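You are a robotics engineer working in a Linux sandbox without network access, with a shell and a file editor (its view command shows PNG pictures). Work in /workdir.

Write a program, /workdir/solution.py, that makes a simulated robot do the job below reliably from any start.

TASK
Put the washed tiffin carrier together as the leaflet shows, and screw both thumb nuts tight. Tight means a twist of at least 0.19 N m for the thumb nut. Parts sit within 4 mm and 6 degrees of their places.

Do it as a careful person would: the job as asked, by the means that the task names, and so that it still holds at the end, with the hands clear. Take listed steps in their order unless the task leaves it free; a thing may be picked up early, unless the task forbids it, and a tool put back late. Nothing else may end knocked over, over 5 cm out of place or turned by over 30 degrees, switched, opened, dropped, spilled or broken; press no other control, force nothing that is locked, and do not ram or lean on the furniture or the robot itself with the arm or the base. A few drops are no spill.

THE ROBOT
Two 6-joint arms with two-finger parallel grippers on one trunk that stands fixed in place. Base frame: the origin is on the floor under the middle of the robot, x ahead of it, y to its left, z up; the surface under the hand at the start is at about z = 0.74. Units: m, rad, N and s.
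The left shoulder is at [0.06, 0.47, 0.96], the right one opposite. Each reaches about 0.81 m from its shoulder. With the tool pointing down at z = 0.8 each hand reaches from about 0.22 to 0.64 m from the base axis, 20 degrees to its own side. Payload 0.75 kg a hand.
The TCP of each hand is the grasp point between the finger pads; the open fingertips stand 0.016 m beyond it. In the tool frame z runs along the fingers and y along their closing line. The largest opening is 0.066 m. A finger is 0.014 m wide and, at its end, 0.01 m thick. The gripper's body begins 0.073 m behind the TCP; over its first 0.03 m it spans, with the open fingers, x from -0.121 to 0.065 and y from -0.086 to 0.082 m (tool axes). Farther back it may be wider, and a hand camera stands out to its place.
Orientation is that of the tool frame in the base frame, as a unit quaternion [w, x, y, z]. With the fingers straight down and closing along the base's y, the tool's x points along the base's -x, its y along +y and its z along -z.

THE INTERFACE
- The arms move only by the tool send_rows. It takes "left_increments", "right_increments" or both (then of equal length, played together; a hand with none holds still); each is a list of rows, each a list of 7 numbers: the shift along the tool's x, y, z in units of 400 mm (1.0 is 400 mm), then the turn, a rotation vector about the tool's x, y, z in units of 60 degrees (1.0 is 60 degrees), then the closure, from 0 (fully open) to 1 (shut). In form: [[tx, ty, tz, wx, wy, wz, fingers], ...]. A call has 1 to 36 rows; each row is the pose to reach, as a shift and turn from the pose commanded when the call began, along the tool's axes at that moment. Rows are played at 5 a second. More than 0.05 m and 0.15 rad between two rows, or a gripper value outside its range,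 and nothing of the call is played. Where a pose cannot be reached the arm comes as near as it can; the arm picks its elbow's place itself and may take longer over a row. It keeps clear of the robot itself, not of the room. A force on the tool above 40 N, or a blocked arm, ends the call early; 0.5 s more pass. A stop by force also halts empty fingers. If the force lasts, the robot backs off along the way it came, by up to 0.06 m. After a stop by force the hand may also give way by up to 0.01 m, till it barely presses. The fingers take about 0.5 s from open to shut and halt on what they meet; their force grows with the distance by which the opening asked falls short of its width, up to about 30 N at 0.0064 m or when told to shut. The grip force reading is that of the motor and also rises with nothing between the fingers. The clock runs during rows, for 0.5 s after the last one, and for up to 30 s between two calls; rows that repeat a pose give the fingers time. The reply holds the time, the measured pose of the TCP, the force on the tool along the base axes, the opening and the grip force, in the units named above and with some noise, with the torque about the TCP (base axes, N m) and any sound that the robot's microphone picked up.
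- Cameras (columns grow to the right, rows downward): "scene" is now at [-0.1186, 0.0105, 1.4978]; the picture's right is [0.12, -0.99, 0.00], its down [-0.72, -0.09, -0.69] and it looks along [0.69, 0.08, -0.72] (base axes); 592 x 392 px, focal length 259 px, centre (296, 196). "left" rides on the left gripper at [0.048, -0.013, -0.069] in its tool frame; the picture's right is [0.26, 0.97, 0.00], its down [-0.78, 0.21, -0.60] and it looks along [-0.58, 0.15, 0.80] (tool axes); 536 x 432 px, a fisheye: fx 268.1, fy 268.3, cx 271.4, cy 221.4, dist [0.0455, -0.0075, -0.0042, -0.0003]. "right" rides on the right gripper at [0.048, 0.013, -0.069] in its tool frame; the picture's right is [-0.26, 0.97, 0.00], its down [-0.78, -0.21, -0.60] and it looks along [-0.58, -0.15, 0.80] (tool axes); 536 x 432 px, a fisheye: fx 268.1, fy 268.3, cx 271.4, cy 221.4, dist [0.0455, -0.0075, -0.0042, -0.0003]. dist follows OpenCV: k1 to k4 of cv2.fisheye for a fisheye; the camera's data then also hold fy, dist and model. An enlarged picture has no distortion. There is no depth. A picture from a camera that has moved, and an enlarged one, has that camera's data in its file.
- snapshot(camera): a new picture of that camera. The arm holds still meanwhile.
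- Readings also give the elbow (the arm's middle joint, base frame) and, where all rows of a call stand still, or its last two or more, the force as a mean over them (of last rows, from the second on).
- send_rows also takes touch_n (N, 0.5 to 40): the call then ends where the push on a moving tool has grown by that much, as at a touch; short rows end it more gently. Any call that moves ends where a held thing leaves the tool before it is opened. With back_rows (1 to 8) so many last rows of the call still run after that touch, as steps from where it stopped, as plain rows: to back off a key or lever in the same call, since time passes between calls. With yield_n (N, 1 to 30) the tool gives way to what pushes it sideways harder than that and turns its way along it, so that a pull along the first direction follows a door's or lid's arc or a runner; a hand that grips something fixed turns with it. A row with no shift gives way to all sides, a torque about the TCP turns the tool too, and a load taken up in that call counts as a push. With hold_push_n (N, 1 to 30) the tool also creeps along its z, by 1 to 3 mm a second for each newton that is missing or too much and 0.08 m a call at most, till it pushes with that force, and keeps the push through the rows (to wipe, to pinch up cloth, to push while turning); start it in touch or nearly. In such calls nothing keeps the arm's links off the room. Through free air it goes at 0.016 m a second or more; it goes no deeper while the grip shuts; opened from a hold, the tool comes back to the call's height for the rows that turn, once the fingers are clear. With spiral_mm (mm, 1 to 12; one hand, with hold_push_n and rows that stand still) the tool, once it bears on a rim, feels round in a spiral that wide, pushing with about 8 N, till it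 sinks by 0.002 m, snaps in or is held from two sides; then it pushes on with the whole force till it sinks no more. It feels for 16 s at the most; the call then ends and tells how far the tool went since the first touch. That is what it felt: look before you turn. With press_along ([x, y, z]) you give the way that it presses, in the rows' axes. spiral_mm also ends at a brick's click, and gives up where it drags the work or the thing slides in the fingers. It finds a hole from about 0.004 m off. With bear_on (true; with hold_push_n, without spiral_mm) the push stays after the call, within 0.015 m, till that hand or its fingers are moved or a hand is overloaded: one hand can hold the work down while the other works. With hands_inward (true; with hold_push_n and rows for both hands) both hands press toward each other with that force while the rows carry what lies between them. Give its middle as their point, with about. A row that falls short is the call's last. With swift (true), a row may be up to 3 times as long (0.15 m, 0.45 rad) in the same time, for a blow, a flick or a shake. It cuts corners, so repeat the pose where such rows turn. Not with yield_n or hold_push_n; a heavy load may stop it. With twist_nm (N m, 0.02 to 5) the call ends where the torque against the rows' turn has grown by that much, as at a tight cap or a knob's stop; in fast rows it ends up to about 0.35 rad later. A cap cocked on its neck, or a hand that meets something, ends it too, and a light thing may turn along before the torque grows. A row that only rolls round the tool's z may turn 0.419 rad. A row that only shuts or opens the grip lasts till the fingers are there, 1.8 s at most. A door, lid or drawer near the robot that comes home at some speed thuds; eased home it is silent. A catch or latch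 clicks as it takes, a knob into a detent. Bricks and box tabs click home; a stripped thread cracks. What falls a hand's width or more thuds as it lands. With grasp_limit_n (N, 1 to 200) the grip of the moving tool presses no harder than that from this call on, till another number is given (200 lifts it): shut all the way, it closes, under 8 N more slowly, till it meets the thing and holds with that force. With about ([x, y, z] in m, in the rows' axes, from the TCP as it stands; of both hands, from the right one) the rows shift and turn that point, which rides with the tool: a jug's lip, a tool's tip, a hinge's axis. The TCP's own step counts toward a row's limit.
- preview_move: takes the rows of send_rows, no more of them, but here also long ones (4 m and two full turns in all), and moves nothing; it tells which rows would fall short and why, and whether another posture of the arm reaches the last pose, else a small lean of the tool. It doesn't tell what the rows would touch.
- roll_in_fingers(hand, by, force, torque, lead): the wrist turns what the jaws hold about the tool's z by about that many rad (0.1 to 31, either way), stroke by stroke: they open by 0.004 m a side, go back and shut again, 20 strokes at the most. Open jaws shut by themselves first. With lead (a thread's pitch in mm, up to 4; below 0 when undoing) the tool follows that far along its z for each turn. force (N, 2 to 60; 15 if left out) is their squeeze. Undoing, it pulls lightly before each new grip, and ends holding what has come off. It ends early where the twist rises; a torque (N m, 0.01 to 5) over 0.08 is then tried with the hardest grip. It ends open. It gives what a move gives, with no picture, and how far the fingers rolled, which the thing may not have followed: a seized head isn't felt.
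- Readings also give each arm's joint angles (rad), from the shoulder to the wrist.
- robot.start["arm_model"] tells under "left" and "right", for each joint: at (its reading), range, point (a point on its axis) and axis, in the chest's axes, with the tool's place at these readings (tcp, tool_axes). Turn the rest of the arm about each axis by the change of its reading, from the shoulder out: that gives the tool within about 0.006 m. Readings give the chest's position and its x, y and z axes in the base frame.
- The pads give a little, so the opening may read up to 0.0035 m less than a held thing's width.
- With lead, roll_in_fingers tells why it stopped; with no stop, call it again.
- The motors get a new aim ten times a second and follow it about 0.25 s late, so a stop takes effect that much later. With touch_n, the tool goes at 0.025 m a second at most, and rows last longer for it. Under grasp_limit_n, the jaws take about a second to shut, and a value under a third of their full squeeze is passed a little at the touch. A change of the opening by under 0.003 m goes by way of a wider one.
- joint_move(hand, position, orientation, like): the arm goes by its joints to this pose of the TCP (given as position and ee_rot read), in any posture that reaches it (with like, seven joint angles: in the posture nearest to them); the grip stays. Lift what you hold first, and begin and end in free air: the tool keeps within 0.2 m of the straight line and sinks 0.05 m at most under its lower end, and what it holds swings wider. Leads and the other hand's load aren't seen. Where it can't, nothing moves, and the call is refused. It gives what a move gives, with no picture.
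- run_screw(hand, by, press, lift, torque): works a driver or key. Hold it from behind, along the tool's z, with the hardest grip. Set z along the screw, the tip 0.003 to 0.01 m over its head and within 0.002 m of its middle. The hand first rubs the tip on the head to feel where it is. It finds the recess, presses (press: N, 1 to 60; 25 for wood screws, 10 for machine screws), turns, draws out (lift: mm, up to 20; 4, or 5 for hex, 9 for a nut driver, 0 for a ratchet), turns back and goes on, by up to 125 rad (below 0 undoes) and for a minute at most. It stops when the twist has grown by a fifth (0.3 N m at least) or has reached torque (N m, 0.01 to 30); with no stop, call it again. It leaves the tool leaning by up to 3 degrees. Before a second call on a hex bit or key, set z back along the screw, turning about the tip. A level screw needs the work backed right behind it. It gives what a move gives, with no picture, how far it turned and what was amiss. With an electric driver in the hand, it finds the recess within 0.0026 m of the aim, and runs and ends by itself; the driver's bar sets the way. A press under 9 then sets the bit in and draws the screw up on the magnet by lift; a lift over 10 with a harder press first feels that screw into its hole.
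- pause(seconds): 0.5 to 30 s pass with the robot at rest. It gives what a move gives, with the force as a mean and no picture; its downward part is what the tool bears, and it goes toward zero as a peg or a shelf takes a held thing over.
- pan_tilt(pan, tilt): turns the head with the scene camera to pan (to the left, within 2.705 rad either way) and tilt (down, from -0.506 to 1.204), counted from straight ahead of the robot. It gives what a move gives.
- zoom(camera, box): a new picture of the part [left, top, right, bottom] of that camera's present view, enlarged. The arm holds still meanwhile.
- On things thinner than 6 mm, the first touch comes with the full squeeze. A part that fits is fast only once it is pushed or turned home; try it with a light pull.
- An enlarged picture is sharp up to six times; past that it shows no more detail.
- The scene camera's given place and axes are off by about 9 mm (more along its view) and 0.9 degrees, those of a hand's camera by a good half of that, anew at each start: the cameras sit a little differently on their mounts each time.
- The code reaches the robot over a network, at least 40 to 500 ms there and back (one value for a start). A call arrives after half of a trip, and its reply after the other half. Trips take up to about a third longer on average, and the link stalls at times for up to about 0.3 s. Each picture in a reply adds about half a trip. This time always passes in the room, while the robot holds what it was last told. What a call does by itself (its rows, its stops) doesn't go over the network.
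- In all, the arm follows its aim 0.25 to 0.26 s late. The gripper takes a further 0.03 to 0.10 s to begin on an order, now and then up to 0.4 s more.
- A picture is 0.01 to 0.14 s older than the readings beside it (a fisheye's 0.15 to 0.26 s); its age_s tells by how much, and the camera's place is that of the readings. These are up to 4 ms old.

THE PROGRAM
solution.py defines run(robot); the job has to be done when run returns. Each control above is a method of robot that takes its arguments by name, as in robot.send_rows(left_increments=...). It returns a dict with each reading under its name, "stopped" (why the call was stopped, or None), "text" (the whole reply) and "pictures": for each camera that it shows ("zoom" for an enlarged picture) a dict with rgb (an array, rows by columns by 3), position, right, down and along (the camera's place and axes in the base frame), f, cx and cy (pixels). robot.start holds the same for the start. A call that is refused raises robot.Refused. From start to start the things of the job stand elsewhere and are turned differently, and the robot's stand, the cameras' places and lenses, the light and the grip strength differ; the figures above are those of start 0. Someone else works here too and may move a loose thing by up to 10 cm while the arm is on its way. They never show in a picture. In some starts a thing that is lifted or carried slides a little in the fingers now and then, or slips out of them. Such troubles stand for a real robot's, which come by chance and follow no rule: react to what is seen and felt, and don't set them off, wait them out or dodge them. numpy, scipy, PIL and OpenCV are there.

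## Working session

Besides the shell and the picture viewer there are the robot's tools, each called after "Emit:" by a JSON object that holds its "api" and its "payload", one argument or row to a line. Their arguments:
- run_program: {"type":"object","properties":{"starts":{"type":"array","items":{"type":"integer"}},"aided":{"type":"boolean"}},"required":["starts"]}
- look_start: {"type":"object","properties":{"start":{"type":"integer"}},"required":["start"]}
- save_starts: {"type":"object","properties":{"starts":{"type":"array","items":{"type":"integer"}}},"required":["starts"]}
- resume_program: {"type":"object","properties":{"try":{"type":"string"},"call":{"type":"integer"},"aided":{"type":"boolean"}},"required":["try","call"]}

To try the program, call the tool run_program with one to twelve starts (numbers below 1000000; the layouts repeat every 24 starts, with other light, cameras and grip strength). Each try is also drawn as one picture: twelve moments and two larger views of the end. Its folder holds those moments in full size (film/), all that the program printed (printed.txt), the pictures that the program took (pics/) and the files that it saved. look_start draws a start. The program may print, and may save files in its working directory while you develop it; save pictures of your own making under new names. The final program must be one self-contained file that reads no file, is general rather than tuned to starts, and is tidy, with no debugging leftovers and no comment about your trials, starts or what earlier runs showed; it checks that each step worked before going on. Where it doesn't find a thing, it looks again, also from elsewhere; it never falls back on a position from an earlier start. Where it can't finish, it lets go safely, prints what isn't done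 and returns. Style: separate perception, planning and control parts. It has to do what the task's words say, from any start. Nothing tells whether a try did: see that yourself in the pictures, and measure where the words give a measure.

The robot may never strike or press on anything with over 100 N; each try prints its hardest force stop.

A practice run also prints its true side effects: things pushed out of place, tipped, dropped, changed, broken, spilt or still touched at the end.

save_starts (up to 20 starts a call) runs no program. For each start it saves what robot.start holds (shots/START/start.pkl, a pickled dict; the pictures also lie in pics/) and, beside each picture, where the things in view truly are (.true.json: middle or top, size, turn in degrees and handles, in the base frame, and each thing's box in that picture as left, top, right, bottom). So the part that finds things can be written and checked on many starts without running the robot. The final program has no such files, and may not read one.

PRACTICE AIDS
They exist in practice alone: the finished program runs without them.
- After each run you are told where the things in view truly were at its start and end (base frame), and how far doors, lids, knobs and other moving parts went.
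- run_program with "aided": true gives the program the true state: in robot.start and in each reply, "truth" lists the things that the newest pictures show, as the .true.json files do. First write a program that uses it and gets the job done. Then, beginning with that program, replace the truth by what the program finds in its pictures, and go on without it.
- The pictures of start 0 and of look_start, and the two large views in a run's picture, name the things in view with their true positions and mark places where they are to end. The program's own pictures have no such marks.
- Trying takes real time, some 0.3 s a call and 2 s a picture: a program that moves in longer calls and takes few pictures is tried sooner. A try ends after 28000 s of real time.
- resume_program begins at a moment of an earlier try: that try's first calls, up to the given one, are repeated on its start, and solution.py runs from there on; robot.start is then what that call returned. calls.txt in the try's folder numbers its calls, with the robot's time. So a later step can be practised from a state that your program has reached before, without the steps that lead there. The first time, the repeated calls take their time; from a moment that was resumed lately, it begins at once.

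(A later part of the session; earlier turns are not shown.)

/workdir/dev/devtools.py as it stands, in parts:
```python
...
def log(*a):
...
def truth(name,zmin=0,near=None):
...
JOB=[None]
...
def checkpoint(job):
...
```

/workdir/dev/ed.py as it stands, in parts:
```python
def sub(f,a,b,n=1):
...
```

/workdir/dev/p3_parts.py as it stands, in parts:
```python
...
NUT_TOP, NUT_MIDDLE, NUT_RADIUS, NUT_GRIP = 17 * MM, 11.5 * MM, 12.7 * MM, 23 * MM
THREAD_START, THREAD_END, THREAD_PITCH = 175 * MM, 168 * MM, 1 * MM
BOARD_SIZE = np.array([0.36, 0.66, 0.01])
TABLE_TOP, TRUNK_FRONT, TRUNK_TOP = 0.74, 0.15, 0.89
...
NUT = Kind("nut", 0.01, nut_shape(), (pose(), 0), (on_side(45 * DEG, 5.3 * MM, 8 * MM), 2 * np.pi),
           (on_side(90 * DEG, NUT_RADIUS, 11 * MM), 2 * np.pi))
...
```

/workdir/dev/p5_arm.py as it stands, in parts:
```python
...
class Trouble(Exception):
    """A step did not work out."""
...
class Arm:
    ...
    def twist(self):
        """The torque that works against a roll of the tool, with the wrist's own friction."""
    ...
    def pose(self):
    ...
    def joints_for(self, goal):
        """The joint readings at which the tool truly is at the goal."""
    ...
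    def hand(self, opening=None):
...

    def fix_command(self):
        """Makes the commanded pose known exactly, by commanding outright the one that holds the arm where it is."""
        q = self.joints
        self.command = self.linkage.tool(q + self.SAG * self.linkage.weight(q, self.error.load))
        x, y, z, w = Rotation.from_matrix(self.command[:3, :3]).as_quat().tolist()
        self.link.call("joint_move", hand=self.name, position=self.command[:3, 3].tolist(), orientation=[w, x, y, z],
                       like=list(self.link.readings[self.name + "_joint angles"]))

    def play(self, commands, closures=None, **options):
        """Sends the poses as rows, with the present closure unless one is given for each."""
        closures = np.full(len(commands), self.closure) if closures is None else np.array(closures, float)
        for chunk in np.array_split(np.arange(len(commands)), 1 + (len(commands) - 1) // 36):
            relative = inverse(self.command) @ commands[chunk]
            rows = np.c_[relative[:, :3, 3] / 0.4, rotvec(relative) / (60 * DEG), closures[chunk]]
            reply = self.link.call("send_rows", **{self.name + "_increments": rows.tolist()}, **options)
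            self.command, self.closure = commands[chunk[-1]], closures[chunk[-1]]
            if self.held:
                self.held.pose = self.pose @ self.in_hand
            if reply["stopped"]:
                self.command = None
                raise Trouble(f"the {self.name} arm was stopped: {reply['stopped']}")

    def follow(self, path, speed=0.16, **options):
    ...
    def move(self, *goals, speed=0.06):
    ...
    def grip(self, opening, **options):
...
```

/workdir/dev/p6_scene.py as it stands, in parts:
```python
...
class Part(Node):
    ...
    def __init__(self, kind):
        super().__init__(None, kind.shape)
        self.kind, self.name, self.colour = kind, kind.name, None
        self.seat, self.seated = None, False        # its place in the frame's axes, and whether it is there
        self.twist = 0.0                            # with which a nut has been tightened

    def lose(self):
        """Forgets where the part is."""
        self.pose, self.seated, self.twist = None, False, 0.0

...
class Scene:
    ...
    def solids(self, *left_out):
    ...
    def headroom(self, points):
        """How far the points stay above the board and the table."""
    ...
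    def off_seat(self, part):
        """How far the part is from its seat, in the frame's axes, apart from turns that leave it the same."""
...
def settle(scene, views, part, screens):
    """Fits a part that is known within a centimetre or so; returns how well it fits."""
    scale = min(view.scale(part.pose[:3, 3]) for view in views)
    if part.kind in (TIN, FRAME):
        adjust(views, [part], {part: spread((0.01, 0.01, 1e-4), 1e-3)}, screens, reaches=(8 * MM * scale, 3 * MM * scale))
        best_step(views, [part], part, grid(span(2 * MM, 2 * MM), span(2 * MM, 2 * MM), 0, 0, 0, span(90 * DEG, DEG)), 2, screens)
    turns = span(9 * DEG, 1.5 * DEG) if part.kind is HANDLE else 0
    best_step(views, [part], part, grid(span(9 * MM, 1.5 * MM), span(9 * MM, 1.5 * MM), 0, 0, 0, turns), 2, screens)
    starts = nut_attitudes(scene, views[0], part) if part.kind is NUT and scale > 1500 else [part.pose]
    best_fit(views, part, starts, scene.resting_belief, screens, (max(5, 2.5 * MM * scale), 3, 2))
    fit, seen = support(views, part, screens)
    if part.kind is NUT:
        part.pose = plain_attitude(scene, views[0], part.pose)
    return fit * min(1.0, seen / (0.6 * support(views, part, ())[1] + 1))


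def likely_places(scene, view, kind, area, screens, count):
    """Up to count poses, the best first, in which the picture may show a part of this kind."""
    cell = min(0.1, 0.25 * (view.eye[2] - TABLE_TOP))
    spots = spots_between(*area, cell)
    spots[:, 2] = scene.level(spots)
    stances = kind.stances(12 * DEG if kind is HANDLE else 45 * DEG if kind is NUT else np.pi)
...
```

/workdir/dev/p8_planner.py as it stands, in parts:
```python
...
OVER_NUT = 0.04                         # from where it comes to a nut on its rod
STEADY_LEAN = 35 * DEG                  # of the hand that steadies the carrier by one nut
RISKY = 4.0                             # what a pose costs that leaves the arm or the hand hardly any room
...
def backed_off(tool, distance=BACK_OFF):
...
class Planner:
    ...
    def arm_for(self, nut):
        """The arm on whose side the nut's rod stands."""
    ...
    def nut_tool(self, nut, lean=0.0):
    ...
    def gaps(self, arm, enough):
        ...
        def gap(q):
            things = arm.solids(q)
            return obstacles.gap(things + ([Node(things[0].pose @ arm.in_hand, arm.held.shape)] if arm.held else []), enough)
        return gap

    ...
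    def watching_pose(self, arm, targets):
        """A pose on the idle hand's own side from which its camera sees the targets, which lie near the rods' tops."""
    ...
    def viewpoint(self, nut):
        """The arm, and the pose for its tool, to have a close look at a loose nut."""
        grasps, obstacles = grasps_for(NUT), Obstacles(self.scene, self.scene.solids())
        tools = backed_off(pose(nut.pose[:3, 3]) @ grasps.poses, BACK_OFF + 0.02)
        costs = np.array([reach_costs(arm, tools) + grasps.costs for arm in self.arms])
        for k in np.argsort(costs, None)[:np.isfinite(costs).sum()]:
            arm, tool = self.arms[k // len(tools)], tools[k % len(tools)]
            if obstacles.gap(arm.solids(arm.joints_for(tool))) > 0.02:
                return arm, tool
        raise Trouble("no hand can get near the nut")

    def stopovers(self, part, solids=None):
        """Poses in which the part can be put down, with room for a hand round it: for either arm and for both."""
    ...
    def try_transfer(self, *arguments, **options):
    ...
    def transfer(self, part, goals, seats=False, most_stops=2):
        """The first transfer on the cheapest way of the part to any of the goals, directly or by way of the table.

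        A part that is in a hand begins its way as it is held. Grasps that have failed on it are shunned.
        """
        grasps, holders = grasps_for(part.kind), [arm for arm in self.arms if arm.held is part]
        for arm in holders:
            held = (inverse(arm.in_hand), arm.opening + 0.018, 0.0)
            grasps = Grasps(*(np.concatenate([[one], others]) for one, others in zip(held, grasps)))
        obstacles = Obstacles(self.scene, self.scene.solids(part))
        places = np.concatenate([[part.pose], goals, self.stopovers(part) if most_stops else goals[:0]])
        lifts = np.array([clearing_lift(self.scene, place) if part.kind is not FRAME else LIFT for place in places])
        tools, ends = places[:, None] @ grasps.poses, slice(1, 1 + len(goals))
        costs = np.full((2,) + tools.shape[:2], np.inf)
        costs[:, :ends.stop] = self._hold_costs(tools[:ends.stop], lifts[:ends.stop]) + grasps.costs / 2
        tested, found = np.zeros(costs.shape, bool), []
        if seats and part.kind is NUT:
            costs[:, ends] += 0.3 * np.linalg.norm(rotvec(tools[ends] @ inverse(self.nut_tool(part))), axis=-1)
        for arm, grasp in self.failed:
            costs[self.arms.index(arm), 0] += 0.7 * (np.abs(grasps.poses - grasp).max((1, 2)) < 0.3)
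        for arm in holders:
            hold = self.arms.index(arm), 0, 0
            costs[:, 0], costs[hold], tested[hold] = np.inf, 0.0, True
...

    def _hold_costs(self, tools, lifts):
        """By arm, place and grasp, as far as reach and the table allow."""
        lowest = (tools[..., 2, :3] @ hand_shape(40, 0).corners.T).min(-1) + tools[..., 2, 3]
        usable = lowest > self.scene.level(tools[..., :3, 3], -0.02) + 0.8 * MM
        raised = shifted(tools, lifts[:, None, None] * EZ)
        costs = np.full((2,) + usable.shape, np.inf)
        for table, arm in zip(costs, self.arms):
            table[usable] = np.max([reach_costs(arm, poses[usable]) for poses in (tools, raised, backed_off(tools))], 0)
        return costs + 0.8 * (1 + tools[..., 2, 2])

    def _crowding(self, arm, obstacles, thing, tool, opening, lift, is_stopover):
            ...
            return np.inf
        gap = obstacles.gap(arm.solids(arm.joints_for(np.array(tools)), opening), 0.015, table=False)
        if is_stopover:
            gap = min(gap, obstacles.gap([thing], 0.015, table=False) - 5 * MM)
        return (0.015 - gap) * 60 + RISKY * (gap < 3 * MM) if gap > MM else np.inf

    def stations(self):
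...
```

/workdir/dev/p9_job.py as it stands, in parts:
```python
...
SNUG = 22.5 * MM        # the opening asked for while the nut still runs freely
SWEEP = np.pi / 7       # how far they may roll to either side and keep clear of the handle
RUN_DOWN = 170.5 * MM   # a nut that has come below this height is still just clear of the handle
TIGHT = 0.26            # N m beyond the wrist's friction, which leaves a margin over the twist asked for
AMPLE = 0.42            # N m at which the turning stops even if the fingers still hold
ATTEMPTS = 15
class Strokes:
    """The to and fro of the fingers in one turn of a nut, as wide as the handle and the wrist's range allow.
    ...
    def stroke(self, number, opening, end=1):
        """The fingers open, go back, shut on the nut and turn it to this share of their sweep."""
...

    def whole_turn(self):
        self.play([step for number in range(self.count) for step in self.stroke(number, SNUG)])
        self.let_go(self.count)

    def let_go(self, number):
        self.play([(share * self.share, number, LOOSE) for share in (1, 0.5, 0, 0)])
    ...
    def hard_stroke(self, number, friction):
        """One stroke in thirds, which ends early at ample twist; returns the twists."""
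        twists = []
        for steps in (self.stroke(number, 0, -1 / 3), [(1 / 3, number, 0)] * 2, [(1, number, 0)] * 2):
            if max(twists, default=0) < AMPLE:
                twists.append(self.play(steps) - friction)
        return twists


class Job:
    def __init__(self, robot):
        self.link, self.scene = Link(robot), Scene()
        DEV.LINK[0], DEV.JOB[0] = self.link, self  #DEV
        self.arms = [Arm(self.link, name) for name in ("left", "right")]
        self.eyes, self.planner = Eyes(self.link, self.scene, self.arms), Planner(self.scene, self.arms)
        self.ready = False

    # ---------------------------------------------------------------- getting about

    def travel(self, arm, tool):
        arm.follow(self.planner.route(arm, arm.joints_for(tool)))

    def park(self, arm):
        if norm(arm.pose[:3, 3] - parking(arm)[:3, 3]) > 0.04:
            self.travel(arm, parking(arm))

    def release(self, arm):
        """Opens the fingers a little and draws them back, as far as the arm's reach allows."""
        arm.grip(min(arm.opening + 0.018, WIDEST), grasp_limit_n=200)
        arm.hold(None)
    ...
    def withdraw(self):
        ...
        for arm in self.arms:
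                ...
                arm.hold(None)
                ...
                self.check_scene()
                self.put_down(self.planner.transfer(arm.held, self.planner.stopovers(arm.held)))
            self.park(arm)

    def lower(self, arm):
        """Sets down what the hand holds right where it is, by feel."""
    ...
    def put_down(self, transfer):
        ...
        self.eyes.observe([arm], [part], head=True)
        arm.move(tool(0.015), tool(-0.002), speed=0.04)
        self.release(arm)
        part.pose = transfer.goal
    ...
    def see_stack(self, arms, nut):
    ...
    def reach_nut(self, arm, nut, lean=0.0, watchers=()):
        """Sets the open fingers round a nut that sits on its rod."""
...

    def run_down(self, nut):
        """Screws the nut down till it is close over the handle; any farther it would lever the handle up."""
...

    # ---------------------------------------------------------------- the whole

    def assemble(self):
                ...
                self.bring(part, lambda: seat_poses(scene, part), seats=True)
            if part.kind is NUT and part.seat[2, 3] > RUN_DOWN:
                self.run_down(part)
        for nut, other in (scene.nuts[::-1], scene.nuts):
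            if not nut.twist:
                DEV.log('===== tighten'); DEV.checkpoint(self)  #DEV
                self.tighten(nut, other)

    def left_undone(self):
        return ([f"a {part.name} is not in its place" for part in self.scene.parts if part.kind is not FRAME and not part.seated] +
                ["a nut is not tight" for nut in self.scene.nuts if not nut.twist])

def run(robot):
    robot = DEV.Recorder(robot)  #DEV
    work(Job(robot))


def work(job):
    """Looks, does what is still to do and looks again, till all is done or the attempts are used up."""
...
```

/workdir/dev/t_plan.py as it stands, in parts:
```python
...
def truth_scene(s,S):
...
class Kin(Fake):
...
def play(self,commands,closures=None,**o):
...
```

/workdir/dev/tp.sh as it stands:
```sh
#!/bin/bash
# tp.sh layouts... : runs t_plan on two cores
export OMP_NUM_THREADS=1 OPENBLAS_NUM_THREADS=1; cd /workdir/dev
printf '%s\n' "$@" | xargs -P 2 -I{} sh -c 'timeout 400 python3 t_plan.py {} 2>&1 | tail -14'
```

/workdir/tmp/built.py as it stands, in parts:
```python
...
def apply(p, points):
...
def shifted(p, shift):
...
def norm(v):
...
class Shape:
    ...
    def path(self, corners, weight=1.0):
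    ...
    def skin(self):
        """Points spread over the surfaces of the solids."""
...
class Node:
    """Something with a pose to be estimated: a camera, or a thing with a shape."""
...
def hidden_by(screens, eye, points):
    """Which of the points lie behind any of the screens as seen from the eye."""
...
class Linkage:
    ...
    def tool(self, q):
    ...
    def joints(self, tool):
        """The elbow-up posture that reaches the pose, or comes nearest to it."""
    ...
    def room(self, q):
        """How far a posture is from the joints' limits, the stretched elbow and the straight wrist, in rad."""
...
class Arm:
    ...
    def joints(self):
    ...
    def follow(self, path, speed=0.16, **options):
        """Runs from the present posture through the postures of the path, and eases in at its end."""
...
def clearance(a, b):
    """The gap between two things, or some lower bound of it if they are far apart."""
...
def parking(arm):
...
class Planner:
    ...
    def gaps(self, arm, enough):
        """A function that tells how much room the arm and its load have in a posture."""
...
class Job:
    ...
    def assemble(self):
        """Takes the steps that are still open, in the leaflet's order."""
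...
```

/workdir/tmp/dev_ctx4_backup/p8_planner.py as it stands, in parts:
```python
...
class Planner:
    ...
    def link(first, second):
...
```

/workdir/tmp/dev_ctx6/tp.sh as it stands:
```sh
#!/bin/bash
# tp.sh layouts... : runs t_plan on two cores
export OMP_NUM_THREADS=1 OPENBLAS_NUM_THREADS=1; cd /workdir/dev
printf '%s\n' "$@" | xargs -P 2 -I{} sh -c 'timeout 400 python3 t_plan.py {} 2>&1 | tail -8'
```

View /workdir/tmp/m.jpg

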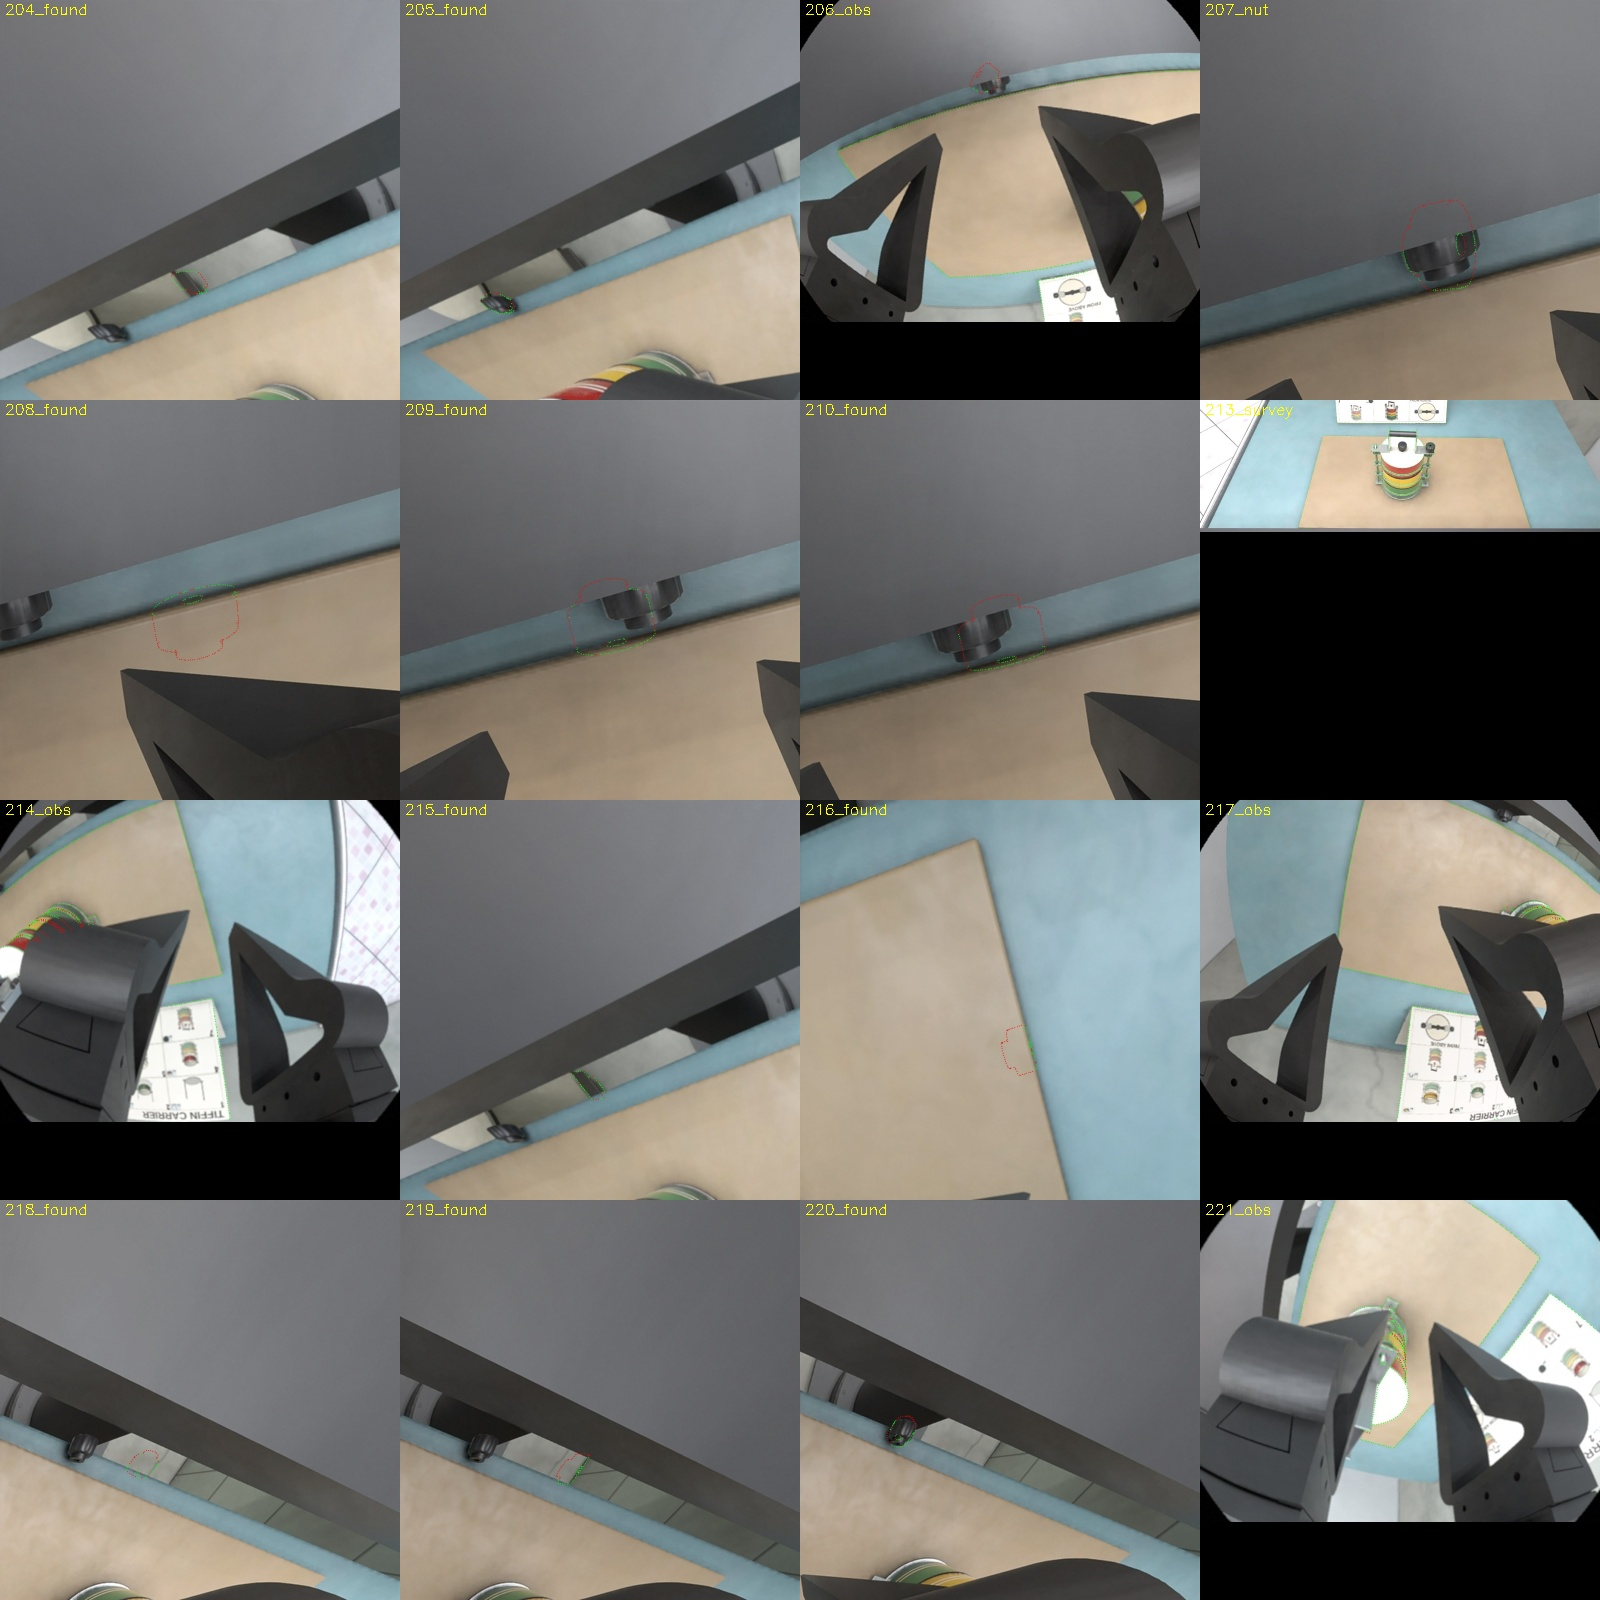

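```bash
cd /workdir/dev; grep -n "def hidden_by" -A14 p2_vision.py; grep -n "class Shape" -A95 p2_vision.py | grep -n -A12 "def distance\|def corners\|def skin"; cat ed.py; cp -r /workdir/dev /workdir/tmp/dev_ctx8
```

```text
155:def hidden_by(screens, eye, points):
156-    """Which of the points lie behind any of the screens as seen from the eye."""
157-    hidden = np.zeros(len(points), bool)
158-    for screen in screens if len(points) else ():
159-        back = inverse(screen.pose)
160-        hidden |= screen.shape.hides(apply(back, eye), apply(back, points))
161-    return hidden
162-
163-
164-class View:
165-    """One picture with its lens, and the node that stands for its camera. A whole picture bears its camera's name."""
166-
167-    def __init__(self, picture, camera=None, name=None):
168-        self.rgb, self.name = np.asarray(picture["rgb"]), name
169-        self.given = pose(picture["position"], orthonormal(np.c_[picture["right"], picture["down"], picture["along"]]))
57:68-    def skin(self):
58-69-        """Points spread over the surfaces of the solids."""
59-70-        points = []
60-71-        for facet in self.facets:
61-72-            n = int(np.ptp(facet, axis=0).max() / self.mesh) + 1
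62-73-            u, v = np.mgrid[:n + 1, :n + 1].reshape(2, -1)
63-74-            points.append((np.c_[u, v, n - u - v][u + v <= n] / n) @ facet)
64-75-        steps = lambda low, high: np.linspace(low, high, int((high - low) / self.mesh) + 2)
65-76-        rings = [(centre, radius, z) for centre, radius, low, high in self.walls for z in steps(low, high)]
66-77-        rings += [(centre, r, z) for centre, radius, z in self.discs for r in steps(0, radius)[::2]]
67-78-        for centre, radius, z in rings:
68-79-            angle = np.linspace(0, 2 * np.pi, int(2 * np.pi * radius / self.mesh) + 4)
69-80-            points.append(np.c_[centre + radius * np.c_[np.cos(angle), np.sin(angle)], np.full(len(angle), z)])
--
74:85-    def corners(self):
75-86-        return np.unique(self.facets.reshape(-1, 3), axis=0)
76-87-
77-88-    @cached_property
78-89-    def radius(self):
79-90-        return float(np.linalg.norm(self.skin, axis=1).max())
80-91-
81:92-    def distance(self, points):
82-93-        """How far the nearest of the points stays outside the solids; never more than the true distance."""
83-94-        gaps = [(points @ planes[:, :3].T + planes[:, 3]).max(1) for planes in self.hulls]
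84-95-        gaps += [np.maximum(np.linalg.norm(points[:, :2] - centre, axis=1) - radius,
85-96-                            np.maximum(low - points[:, 2], points[:, 2] - high))
86-97-                 for centre, radius, low, high in self.walls]
87-98-        return float(np.min(gaps, initial=np.inf))
88-99-
89-100-    def edges(self, eye):
90-101-        rows = [self.samples]
91-102-        for a, b, radius, shade, weight in self.limbs:
92-103-            axis = unit(b - a)
93-104-            toward = eye - a - axis * ((eye - a) @ axis)
def sub(f,a,b,n=1):
    f='/workdir/dev/'+f; s=open(f).read(); assert s.count(a)==n,(f,a,s.count(a)); open(f,'w').write(s.replace(a,b))
```

```bash
cd /workdir/dev; python - <<'E'
from ed import sub
# ---- arm
sub('p5_arm.py','''            if reply["stopped"]:
                self.command = None
                raise Trouble(f"the {self.name} arm was stopped: {reply['stopped']}")
''','''            if hindrance := reply["stopped"] or next((key for key in reply if "out of reach" in key), None):
                self.command = None
                raise Trouble(f"the {self.name} arm was stopped: {hindrance}")
''')
sub('p5_arm.py','''    def fix_command(self):''','''    def trunk_room(self, q, opening=None):
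        """How far the hand stays outside the zone round the trunk, which the robot keeps it out of by its readings."""
        tools = self.linkage.tool(q)
        x, _, z = np.moveaxis(tools[..., :3, :3] @ self.hand(opening).skin.T + tools[..., :3, 3:], -2, 0)
        return np.hypot(np.maximum(x - TRUNK_FRONT, 0), np.maximum(z - TRUNK_TOP, 0)).min() - 10 * MM

    def fix_command(self):''')
# ---- planner
sub('p8_planner.py','''            return obstacles.gap(things + ([Node(things[0].pose @ arm.in_hand, arm.held.shape)] if arm.held else []), enough)
''','''            load = [Node(things[0].pose @ arm.in_hand, arm.held.shape)] if arm.held else []
            return min(obstacles.gap(things + load, enough), arm.trunk_room(q) + 5 * MM)
''')
sub('p8_planner.py','''        gap = obstacles.gap(arm.solids(arm.joints_for(np.array(tools)), opening), 0.015, table=False)
''','''        postures = arm.joints_for(np.array(tools))
        gap = min(obstacles.gap(arm.solids(postures, opening), 0.015, table=False), arm.trunk_room(postures, opening))
''')
sub('p8_planner.py','''        return (0.015 - gap) * 60 + RISKY * (gap < 3 * MM) if gap > MM else np.inf
''','''        if gap < MM:
            return np.inf
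        return (0.015 - gap) * 60 + RISKY * (gap < 3 * MM) + 2 * self._screened(arm, backed_off(tool), thing)

    def _screened(self, arm, tool, thing):
        """The share of a thing that the trunk hides from the camera of a hand in this pose."""
        eye = (tool @ arm.mount)[:3, 3] - EX * 8 * MM
        return hidden_by([self.scene.trunk], eye, apply(thing.pose, thing.shape.skin[::20])).mean()
''')
sub('p8_planner.py','''            if obstacles.gap(arm.solids(arm.joints_for(tool))) > 0.02:
''','''            if obstacles.gap(arm.solids(arm.joints_for(tool))) > 0.02 and not self._screened(arm, tool, nut):
''')
sub('p8_planner.py','''        costs = np.full((2,) + tools.shape[:2], np.inf)
        costs[:, :ends.stop]''','''        for arm in holders:
            tools[:, 0] = self.off_the_table(arm, tools[:, 0])
        costs = np.full((2,) + tools.shape[:2], np.inf)
        costs[:, :ends.stop]''')
sub('p8_planner.py','''    def _hold_costs(self, tools, lifts):''','''    def off_the_table(self, arm, tools):
        """The poses, raised a little where the fingers would touch the table as they let go."""
        corners = np.swapaxes(tools[..., :3, :3] @ arm.hand(arm.opening + 0.018).corners.T + tools[..., :3, 3:], -1, -2)
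        return shifted(tools, EZ * np.clip(1.5 * MM - self.scene.headroom(corners), 0, 8 * MM)[..., None])

    def _hold_costs(self, tools, lifts):''')
# ---- scene
sub('p6_scene.py','''        self.twist = 0.0                            # with which a nut has been tightened
''','''        self.twists = []                            # that a nut has stood up to, each time it was tightened
''')
sub('p6_scene.py','self.pose, self.seated, self.twist = None, False, 0.0','self.pose, self.seated, self.twists = None, False, []')
sub('p3_parts.py','THREAD_START, THREAD_END, THREAD_PITCH = 175 * MM, 168 * MM, 1 * MM','THREAD_START, THREAD_PITCH = 175 * MM, 1 * MM')
# ---- job
sub('p9_job.py','''RUN_DOWN = 170.5 * MM   # a nut that has come below this height is still just clear of the handle
TIGHT = 0.26            # N m beyond the wrist's friction, which leaves a margin over the twist asked for
''','''FOLLOWED = 0.96         # the share of their roll that the nut follows
CLEAR = 170.2 * MM      # the height in the frame of a nut that is well clear of the handle
CLOSE = 168.95 * MM     # and of one that all but touches it
TIGHT = 0.21            # N m beyond the wrist's friction, which leaves a margin over the twist asked for
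''')
sub('p9_job.py','''    def whole_turn(self):
        self.play([step for number in range(self.count) for step in self.stroke(number, SNUG)])
        self.let_go(self.count)

''','')
sub('p9_job.py','''        """One stroke in thirds, which ends early at ample twist; returns the twists."""
''','''        """One stroke in thirds, which ends early at ample twist; returns the greatest twist."""
''')
sub('p9_job.py','''                twists.append(self.play(steps) - friction)
        return twists
''','''                twists.append(self.play(steps) - friction)
        DEV.log('stroke', number, 'of', self.count, 'friction %.2f' % friction, np.round(twists, 2)); DEV.truth('nut', near=self.arm.pose)  #DEV
        return max(twists)

    def spin(self, turns):
        """Turns a nut that runs freely by about so many turns; returns by how many."""
        strokes = max(1, round(turns * self.count / FOLLOWED))
        self.play([step for number in range(strokes) for step in self.stroke(number, SNUG)])
        self.let_go(strokes)
        return strokes * FOLLOWED / self.count

    def wrench(self, turns):
        """Turns the nut till the fingers can give no more, but by so many turns at most; returns the greatest twist."""
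        friction, twists = self.friction(), [0.0]
        while len(twists) <= turns * self.count and twists[-1] < AMPLE and np.sum(np.greater(twists, 0.8 * TIGHT)) < 3:
            twists.append(self.hard_stroke(len(twists) - 1, friction))
        self.let_go(len(twists) - 1)
        return max(twists)


def is_tight(nut, times=2):
    """Whether the nut held the last so many times that it was tightened."""
    return len(nut.twists) >= times and min(nut.twists[-times:]) >= TIGHT
''')
sub('p9_job.py','''                self.put_down(self.planner.transfer(arm.held, self.planner.stopovers(arm.held)))
''','''                transfer = self.planner.try_transfer(arm.held, self.planner.stopovers(arm.held), most_stops=0)
                self.put_down(transfer) if transfer else self.lower(arm)
''')
sub('p9_job.py','''        arm.move(tool(0.015), tool(-0.002), speed=0.04)
''','''        arm.move(tool(0.015), shifted(self.planner.off_the_table(arm, tool(0)), -EZ * 2 * MM), speed=0.04)
''')
s=open('p9_job.py').read()
a=s.index('    def run_down(self, nut):'); b=s.index('    # ---------------------------------------------------------------- the whole')
s=s[:a]+'''    def run_down(self, nut, height):
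        """Screws the nut down to this height in the frame, with a light grip."""
        turns_left = lambda: (nut.seat[2, 3] - height) / THREAD_PITCH
        if turns_left() < 0.1:
            return
        arm = self.planner.arm_for(nut)
        watcher = self.planner.other(arm)
        self.travel(watcher, self.planner.watching_pose(watcher, nut.pose[None, :3, 3]))
        while turns_left() >= 0.1:
            self.reach_nut(arm, nut, watchers=[watcher])
            nut.seat[2, 3] -= THREAD_PITCH * Strokes(arm).spin(turns_left() if turns_left() < 1.5 else FOLLOWED)
        self.release(arm)
        self.check_height(nut, [arm, watcher])

    def check_height(self, nut, arms):
        self.see_stack(arms, nut)
        if (lag := self.scene.off_seat(nut)[0][2]) > 2 * MM:
            nut.seat[2, 3], nut.twists = min(nut.seat[2, 3] + lag, THREAD_START), []
            raise Trouble("the nut has not gone down its rod")

    def tighten(self, nut, other):
        """Turns the nut hard, while the other hand steadies the carrier by the other nut.

        Till that one bears as well, it gets a part of a turn only, or it would lever the handle up.
        """
        arm, steadier = self.planner.arm_for(nut), self.planner.arm_for(other)
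        self.travel(arm, backed_off(self.planner.nut_tool(nut), OVER_NUT))
        self.reach_nut(steadier, other, STEADY_LEAN)
        steadier.grip(0, grasp_limit_n=8)
        self.reach_nut(arm, nut)
        nut.twists.append(Strokes(arm).wrench(1 if is_tight(other, times=1) else 0.3))
        self.release(arm)
        self.release(steadier)
        self.check_height(nut, [arm, steadier])

'''+s[b:]
open('p9_job.py','w').write(s)
sub('p9_job.py','''            if part.kind is NUT and part.seat[2, 3] > RUN_DOWN:
                self.run_down(part)
        for nut, other in (scene.nuts[::-1], scene.nuts):
            if not nut.twist:
                DEV.log('===== tighten'); DEV.checkpoint(self)  #DEV
                self.tighten(nut, other)
''','''            if part.kind is NUT:
                self.run_down(part, CLOSE if all(nut.seated for nut in scene.nuts) else CLEAR)
        self.run_down(scene.nuts[0], CLOSE)
        while not all(map(is_tight, scene.nuts)):
            nut, other = sorted(scene.nuts, key=lambda nut: len(nut.twists))
            if len(nut.twists) == 8:
                raise Trouble("the nuts do not come tight")
            DEV.log('===== tighten'); DEV.checkpoint(self)  #DEV
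            self.tighten(nut, other)
''')
sub('p9_job.py','for nut in self.scene.nuts if not nut.twist])','for nut in self.scene.nuts if not is_tight(nut)])')
sub('p9_job.py','''    work(Job(robot))
''','''    work(Job(robot))
    DEV.probe(globals())  #DEV
''')
E
cat >> devtools.py <<'E'
PROBE=[True]
def probe(G):
    """Undoes each nut in small steps and logs the twist."""
    job=JOB[0]
    if not PROBE[0] or job.left_undone() or not job.link.robot.start.get('truth'): return
    log('===== probe')
    for nut,other in (job.scene.nuts,job.scene.nuts[::-1]):
        arm,steadier=job.planner.arm_for(nut),job.planner.arm_for(other)
        job.travel(arm,G['backed_off'](job.planner.nut_tool(nut),G['OVER_NUT'])); job.reach_nut(steadier,other,G['STEADY_LEAN']); steadier.grip(0,grasp_limit_n=8); job.reach_nut(arm,nut)
        S=G['Strokes'](arm); L=G['LOOSE']
        f=np.mean([S.play([(s,0,L) for s in ss]) for ss in ((0.5,1,0.5,0.5),(0,0),(-0.5,-0.5))])
        for k in range(3):
            S.play([(s,0,L) for s in (-0.35,0.35,1,1)]+[(1,0,0)]*2); out=[]
            for s in (0.7,0.4,0,-0.5,-1):
                t=S.play([(s,0,0)]*2)-f
                y=[u['yaw'] for u in job.link.readings['truth'] if 'nut' in u['name'] and np.linalg.norm(arm.pose[:3,3]-u['centre'])<0.05]
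                out.append('%.2f@%s'%(t,y and int(y[0])))
            log('undo',arm.name,k,'f %.2f'%f,' '.join(out)); S.play([(-1,0,L)]*2)
        S.let_go(0); job.release(arm); job.release(steadier)
E
sed -i 's/L.readings\[self.name+._wrist_torque.\]=\[0,0,0.5\*(w<0.001)\]/&/' t_plan.py; ./tp.sh 0 2 11 15 6 23
```

```text
0 ok 20s rows 2816 [0.36 0.03] 0 Fl:0.3 tr:0.3 tl:0.0 tl:0.0 lr:0.3 hl:0.7 nr:0.5 nl:0.9
2 ok 46s rows 3014 [0.36 0.02] -1 Nl:4.0 Nr:1.3 Fl:0.3 tr:0.2 tl:0.0 tl:0.0 lr:0.2 hl:0.4 nl:1.4 nr:0.5
11 ok 32s rows 3133 [ 0.36 -0.02] -1 Nr:2.9 Nr:5.2 Nl:2.6 Fr:0.3 tr:0.1 tl:0.2 tl:0.1 lr:0.1 hr:0.2 nr:0.2 nl:0.4
6 ok 30s rows 3038 [0.41 0.  ] -2 Nr:1.7 Nl:0.6 Fr:0.4 tr:0.5 tl:0.2 tl:1.9 lr:0.3 hr:1.7 nl:0.5 nr:0.5
15 ok 42s rows 3310 [ 0.36 -0.01] -3 Nr:2.9 Nl:0.5 Hr:4.4 Hr:1.7 Fr:0.3 tr:0.1 tl:0.1 tl:0.1 lr:0.1 hr:0.2 nl:0.2 nr:0.4
tin [ 0.524 -0.404  0.75 ] axis [0. 0. 1.] reachable [  0 219]
  left clear 0 []
  right clear 197 [(114, 0.0, 0.0, 0), (115, 0.0, 0.0, 0), (87, 0.03, 0.0, 0), (88, 0.03, 0.0, 0), (141, 0.03, 0.0, 0), (116, 0.04, 0.0, 12)]
      (239, 48, [('handle', 3)], 29)
      (21, 24, [('handle', 1)], 24)
      (164, 36, [('handle', 1)], 23)
stopovers [[0.31, -0.01], [0.43, 0.15], [0.55, -0.39], [0.37, 0.01], [0.41, 0.09], [0.39, -0.05], [0.43, 0.01], [0.47, -0.05], [0.53, -0.09]]
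23 FAIL there is no clear way for the right arm (9 undone) 28s rows 416 [ 0.37 -0.18] -90 Nr:1.4 Nl:0.3 Hr:5.4 Hr:2.7
```

```bash
cd /workdir/dev; cat > /tmp/t23.py <<'E'
import sys; sys.path.insert(0,'/workdir/dev')
import t_plan; from t_plan import *
s=int(sys.argv[1])
R=Kin(s%24); job=Job(R); S=job.scene; truth_scene(s%24,S)
for a in job.arms: a.fix_command(); a.follow(a.joints_for(parking(a)[None]))
_r=Planner.route
def route(self,arm,goal):
    try: return _r(self,arm,goal)
    except Trouble:
        g=self.gaps(arm,0.02); print('FAIL route',arm.name,'held',arm.held and arm.held.name,'start',arm.pose[:3,3].round(3),g(arm.joints),arm.trunk_room(arm.joints),arm.joints.round(2),'goal',arm.linkage.tool(goal)[:3,3].round(3),g(goal),arm.trunk_room(goal),goal.round(2),arm.linkage.room(goal)); 
        for p in S.parts: print(p.name,p.pose[:3,3].round(3), round(min(clearance(n,p) for n in arm.solids()),3))
        raise
Planner.route=route
job.assemble()
E
python /tmp/t23.py 23 2>&1 | tail -32 | cut -c1-250
```

```text
frame [ 0.366 -0.175  0.75 ] 0.052
handle [ 0.41  -0.26   0.803] 0.003
nut [ 0.24  -0.126  0.75 ] 0.13
nut [0.41 0.29 0.74] 0.348
Traceback (most recent call last):
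  File "/tmp/t23.py", line 14, in <module>
    job.assemble()
    ~~~~~~~~~~~~^^
  File "/workdir/dev/p9_job.py", line 432, in assemble
    self.place_frame()
    ~~~~~~~~~~~~~~~~^^
  File "/workdir/dev/p9_job.py", line 240, in place_frame
    self.make_room(station)
    ~~~~~~~~~~~~~~^^^^^^^^^
  File "/workdir/dev/p9_job.py", line 256, in make_room
    self.bring(part, lambda: places)
    ~~~~~~~~~~^^^^^^^^^^^^^^^^^^^^^^
  File "/workdir/dev/p9_job.py", line 263, in bring
    self.put_on(transfer) if transfer.seats else self.put_down(transfer)
                                                 ~~~~~~~~~~~~~^^^^^^^^^^
  File "/workdir/dev/p9_job.py", line 310, in put_down
    self.travel(arm, tool(LIFT))
    ~~~~~~~~~~~^^^^^^^^^^^^^^^^^
  File "/workdir/dev/p9_job.py", line 96, in travel
    arm.follow(self.planner.route(arm, arm.joints_for(tool)))
               ~~~~~~~~~~~~~~~~~~^^^^^^^^^^^^^^^^^^^^^^^^^^^
  File "/tmp/t23.py", line 8, in route
    try: return _r(self,arm,goal)
                ~~^^^^^^^^^^^^^^^
  File "/workdir/dev/p8_planner.py", line 156, in route
    raise Trouble(f"there is no clear way for the {arm.name} arm")
p5_arm.Trouble: there is no clear way for the right arm
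```

```bash
cd /workdir/dev; python /tmp/t23.py 23 2>&1 | grep -v -e '^ *[~^]' | head -30 | cut -c1-330
```

```text
   station [ 0.366 -0.012] [ 0.     0.162  0.     0.     0.    -1.571] 1.07
   plan nut [(1, 45, 0, 17)] [0.0, 0.16] 46
   plan nut [(1, 133, 0, 10)] [0.25, 10.72] 286
   plan nut [(1, 13, 0, 18)] [0.19, 10.72] 726
   plan nut [(1, 133, 0, 12)] [0.25, 0.41] 136
   plan nut [(1, 45, 0, 17)] [0.0, 0.16] 46
   plan nut [(1, 133, 0, 10)] [0.25, 10.72] 286
   plan nut [(0, 13, 0, 6)] [0.83, 0.41] 118
   plan nut [(0, 76, 0, 14)] [0.05, 0.41] 88
   plan nut [(1, 47, 0, 4)] [0.05, 9.93] 686
   plan nut [(0, 74, 0, 15)] [0.09, 0.26] 77
   plan nut [(1, 77, 0, 2)] [0.06, 9.93] 693
   plan nut [(0, 183, 0, 6)] [2.06, 1.09] 359
   plan nut [(0, 74, 0, 15)] [0.0, 0.26] 65
   plan nut [(1, 72, 0, 14)] [0.05, 9.93] 680
   plan nut [(1, 133, 0, 256), (0, 14, 256, 25)] [0.25, 0.53, 0.3, 0.3] 3456
   plan nut [(1, 133, 0, 256), (0, 14, 256, 25)] [0.25, 0.53, 0.3, 0.3] 3456
   plan nut [(1, 0, 0, 256), (0, 15, 256, 25)] [0.0, 0.5, 0.3, 0.3] 3011
   plan nut [(0, 44, 0, 25)] [0.0, 0.3] 1636
   plan nut [(0, 0, 0, 25)] [0.0, 0.3] 67
   plan handle [(1, 58, 0, 2)] [0.56, 0.28] 8
   plan handle [(1, 58, 0, 2)] [0.33, 0.28] 4
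   plan handle [(1, 56, 0, 2)] [0.33, 0.14] 3
   plan handle [(1, 60, 0, 2)] [0.33, 0.2] 5
   plan handle [(1, 33, 0, 2)] [0.43, 0.17] 5
   plan handle [(1, 5, 0, 2)] [0.47, 0.49] 9
   plan handle [(0, 30, 0, 1)] [0.1, 0.12] 3
   plan handle [(0, 30, 0, 1)] [0.1, 0.12] 3
   plan handle [(0, 30, 0, 1)] [0.1, 0.12] 3
   plan handle [(0, 30, 0, 1)] [0.1, 0.12] 3
```

```bash
cd /workdir/dev; python /tmp/t23.py 23 2>&1 | grep -B8 -A9 "FAIL" | cut -c1-330
```

```text
   plan handle [(1, 32, 0, 2)] [0.1, 0.1] 3
   plan handle [(1, 32, 0, 2)] [0.12, 0.1] 3
   plan handle [(1, 32, 0, 2)] [0.22, 0.1] 3
   plan handle [(1, 165, 0, 68), (1, 173, 68, 1)] [1.11, 1.06, 1.04, 2.23] 167
   plan handle [(1, 165, 0, 68), (1, 173, 68, 1)] [1.11, 1.06, 1.04, 2.23] 167
   plan handle [(1, 0, 0, 68), (1, 174, 68, 1)] [0.0, 0.75, 1.04, 2.23] 129
   plan handle [(1, 173, 0, 1)] [0.52, 2.23] 26
   plan handle [(1, 0, 0, 1)] [0.0, 1.92] 11
FAIL route right held handle start [ 0.374 -0.302  0.814] 0.02 0.1285310524260138 [0.21 0.3  2.21 0.85 0.71 1.1 ] goal [ 0.503 -0.095  0.832] -0.0007000000000001094 0.14911940116227126 [ 1.    0.99  1.08 -1.12  1.3   1.99] 0.23364854736722906
tin [ 0.524 -0.404  0.75 ] 0.041
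tin [0.296 0.175 0.75 ] 0.166
tin [0.564 0.078 0.75 ] 0.107
lid [ 0.313 -0.394  0.75 ] 0.045
frame [ 0.366 -0.175  0.75 ] 0.052
handle [ 0.41  -0.26   0.803] 0.003
nut [ 0.24  -0.126  0.75 ] 0.13
nut [0.41 0.29 0.74] 0.348
Traceback (most recent call last):
```

```bash
cd /workdir/dev; python - <<'E'
from ed import sub
sub('p8_planner.py','''            gap = min(gap, obstacles.gap([thing], 0.015, table=False) - 5 * MM)
''','''            coming_down = [Node(shifted(thing.pose, EZ * lift * share), thing.shape) for share in (0, 0.5, 1)]
            gap = min(gap, obstacles.gap(coming_down, 0.02, table=False) - 5 * MM)
''')
E
./tp.sh $(seq 0 23) | cut -c1-200
```

```text
0 ok 20s rows 2816 [0.36 0.03] 0 Fl:0.0 tr:0.3 tl:0.0 tl:0.0 lr:0.3 hl:0.7 nr:0.5 nl:0.9
1 ok 27s rows 2993 [ 0.37 -0.01] 0 Nr:0.2 Nl:0.1 Fr:0.0 tr:0.1 tl:0.2 tl:0.1 lr:0.1 hr:0.2 nr:0.2 nl:0.3
3 ok 27s rows 2959 [0.37 0.  ] 1 Fl:0.1 Nl:1.6 tr:0.1 tl:0.1 tl:0.1 lr:0.1 hl:1.0 nr:0.9 nl:0.2
2 ok 39s rows 3014 [0.36 0.02] -1 Nl:3.7 Nr:1.0 Fl:0.0 tr:0.2 tl:0.0 tl:0.0 lr:0.2 hl:0.4 nl:1.4 nr:0.5
4 ok 20s rows 2878 [0.4  0.01] 1 Nl:0.4 Fr:0.1 tr:0.2 tl:0.1 tl:0.7 lr:0.3 hr:0.9 nr:0.5 nl:0.3
5 ok 20s rows 2894 [ 0.37 -0.  ] 0 Nl:0.1 Fr:0.0 tr:0.2 tl:0.1 tl:0.4 lr:0.1 hr:0.8 nr:0.2 nl:0.2
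6 ok 24s rows 3038 [0.41 0.  ] -2 Nr:0.8 Nl:0.3 Fr:0.4 tr:0.5 tl:0.2 tl:1.9 lr:0.3 hr:1.7 nl:0.5 nr:0.5
7 ok 21s rows 2972 [0.36 0.01] 3 Nl:0.0 Fl:0.7 tr:0.3 tl:0.1 tl:0.4 lr:0.1 hr:1.0 nl:0.2 nr:0.3
9 ok 16s rows 2837 [ 0.36 -0.03] 4 Fr:0.0 tr:0.0 tl:0.1 tl:0.6 lr:0.1 hr:0.3 nr:1.0 nr:0.2
8 ok 24s rows 2882 [0.38 0.  ] -1 Nl:0.1 Fl:0.1 tr:0.2 tl:0.1 tl:0.1 lr:0.1 hr:1.8 nl:0.2 nr:0.3
10 ok 24s rows 3011 [ 0.36 -0.01] 0 Nr:1.8 Nl:0.4 Fr:0.0 tr:0.1 tl:0.1 tl:0.5 lr:0.1 hr:0.5 nr:0.2 nl:0.5
11 ok 30s rows 3133 [ 0.36 -0.02] -1 Nr:2.6 Nr:4.7 Nl:2.3 Fr:0.0 tr:0.1 tl:0.2 tl:0.1 lr:0.1 hr:0.2 nr:0.2 nl:0.4
12 ok 18s rows 2891 [ 0.35 -0.05] 0 Fr:0.2 tr:0.0 tl:0.2 tl:0.3 lr:0.1 hr:1.0 nr:0.3 nr:0.8
13 ok 20s rows 2876 [0.37 0.  ] -4 Nr:1.8 Fr:0.0 tr:0.2 tl:0.1 tl:0.1 lr:0.1 hr:0.9 nl:0.4 nr:0.2
14 ok 28s rows 3184 [ 0.38 -0.  ] -3 Nl:0.1 Nr:0.0 Hl:1.2 Fr:0.1 tr:0.3 tl:0.1 tl:0.1 lr:0.1 hl:0.2 nl:0.6 nr:0.3
15 ok 34s rows 3310 [ 0.36 -0.01] -3 Nr:2.1 Nl:0.2 Hr:3.8 Hr:1.7 Fr:0.0 tr:0.1 tl:0.1 tl:0.1 lr:0.1 hr:0.2 nl:0.2 nr:0.4
16 ok 25s rows 2893 [0.39 0.  ] 0 Nr:2.2 Fr:1.1 tr:0.2 tl:0.1 tl:0.1 lr:0.3 hl:1.4 nl:0.6 nr:0.4
17 ok 21s rows 2874 [0.37 0.01] 0 Nr:1.6 Fl:0.0 tr:0.2 tl:0.1 tl:0.1 lr:0.2 hl:0.7 nl:0.3 nr:0.5
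18 ok 25s rows 2970 [ 0.37 -0.01] -1 Nr:0.3 Nl:0.2 Fr:0.0 tr:0.1 tl:0.2 tl:0.6 lr:0.1 hr:0.4 nl:0.4 nr:0.2
20 ok 15s rows 2674 [0.38 0.02] -1 tr:0.1 tl:0.1 tl:0.1 lr:0.3 hl:1.1 nl:0.7 nr:0.5
19 ok 31s rows 3169 [ 0.38 -0.01] 0 Nr:0.1 Hl:4.2 Hl:0.4 Fl:0.1 tr:0.1 tl:0.1 tl:0.2 lr:0.1 hl:0.3 nl:0.5 nr:0.2
21 ok 23s rows 2914 [0.39 0.  ] 0 Nl:0.1 Fr:0.1 tr:0.1 tl:0.1 tl:0.5 lr:0.2 hr:1.7 nr:0.8 nl:0.3
22 ok 20s rows 2908 [0.39 0.01] -1 Nl:0.6 Fl:0.1 tr:0.2 tl:0.1 tl:0.4 lr:0.3 hl:0.9 nl:0.2 nr:0.8
tin [ 0.524 -0.404  0.75 ] axis [0. 0. 1.] reachable [  0 219]
  left clear 0 []
  right clear 211 [(114, 0.0, 0.0, 0), (115, 0.0, 0.0, 0), (87, 0.03, 0.0, 0), (88, 0.03, 0.0, 0), (141, 0.03, 0.0, 0), (116, 0.04, 0.0, 12)]
      (164, 36, [('handle', 0)], 23)
      (126, 36, [('handle', -1)], 24)
      (96, 24, [('handle', -4)], 24)
stopovers [[0.31, -0.01], [0.43, 0.15], [0.53, -0.39], [0.37, 0.01], [0.41, 0.09], [0.55, -0.33], [0.43, -0.01], [0.49, -0.05], [0.55, -0.25]]
23 FAIL there is no clear way for the right arm (9 undone) 23s rows 475 [ 0.37 -0.18] -90 Nr:0.5 Nl:0.1 Hr:4.6 Hr:1.6
```

```bash
cd /workdir/dev; python - <<'E'
from ed import sub
sub('p8_planner.py','obstacles.gap(coming_down, 0.02, table=False)','obstacles.gap(coming_down, 0.015, table=False)')
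E
python /tmp/t23.py 23 2>&1 | grep -B5 -A9 "FAIL" | cut -c1-330
```

```text
   plan handle [(1, 0, 0, 68), (1, 174, 68, 137), (1, 33, 137, 8)] [0.0, 0.75, 1.04, 1.33, 0.49, 0.4] 409
   plan handle [(1, 173, 0, 62), (1, 0, 62, 8)] [0.52, 1.09, 0.3, 0.3] 288
   plan handle [(1, 0, 0, 62), (1, 1, 62, 8)] [0.0, 0.78, 0.3, 0.3] 264
   plan frame [(1, 0, 0, 1)] [0.0, 0.3] 16
   plan frame [(1, 0, 0, 1)] [0.0, 0.3] 16
FAIL route right held None start [ 0.375 -0.223  0.822] -0.0031589950131069786 0.12855118378030853 [ 0.93  0.93  1.23 -0.57  1.87  2.6 ] goal [ 0.44  -0.175  0.978] 0.02 0.2502672856891544 [0.66 0.44 1.22 0.   1.48 2.23] 0.7185746203133059
tin [ 0.524 -0.404  0.75 ] 0.063
tin [0.296 0.175 0.75 ] 0.09
tin [0.564 0.078 0.75 ] 0.041
lid [ 0.313 -0.394  0.75 ] 0.11
frame [ 0.366 -0.175  0.75 ] -0.003
handle [ 0.41 -0.29  0.75] 0.031
nut [ 0.24  -0.126  0.75 ] 0.065
nut [0.41 0.29 0.74] 0.271
Traceback (most recent call last):
```

```bash
cd /workdir/dev; cat > /tmp/t23b.py <<'E'
import sys; sys.path.insert(0,'/workdir/dev')
import t_plan; from t_plan import *
R=Kin(23); job=Job(R); S=job.scene; truth_scene(23,S)
for a in job.arms: a.fix_command(); a.follow(a.joints_for(parking(a)[None]))
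_rel=Job.release
def rel(self,arm):
    if arm.held is S.handle:
        p=arm.pose; print('REL',arm.opening,p.round(2).tolist())
        for d in np.arange(0,0.07,0.008):
            q=arm.joints_for(backed_off(p,d)); print('REL',round(d,3),[[round(clearance(n,S.frame)*1000) for n in arm.solids(q,o)] for o in (0.028,0.032)])
    _rel(self,arm)
Job.release=rel
try: job.assemble()
except Trouble: pass
E
python /tmp/t23b.py 2>&1 | grep REL | tail -10| cut -c1-330
```

```text
REL 0.01 [[-0.0, 1.0, -0.0, 0.37], [0.5, -0.0, -0.87, -0.28], [-0.87, -0.0, -0.5, 0.79], [0.0, 0.0, 0.0, 1.0]]
REL 0.0 [[3, 6, 159], [3, 6, 159]]
REL 0.008 [[-1, 9, 158], [-1, 9, 158]]
REL 0.016 [[-7, 12, 157], [-7, 12, 157]]
REL 0.024 [[-13, 16, 155], [-13, 16, 155]]
REL 0.032 [[-13, 19, 153], [-13, 19, 153]]
REL 0.04 [[-13, 23, 151], [-13, 23, 151]]
REL 0.048 [[-13, 26, 149], [-13, 26, 149]]
REL 0.056 [[-9, 30, 147], [-9, 30, 147]]
REL 0.064 [[-3, 34, 144], [-3, 34, 144]]
```

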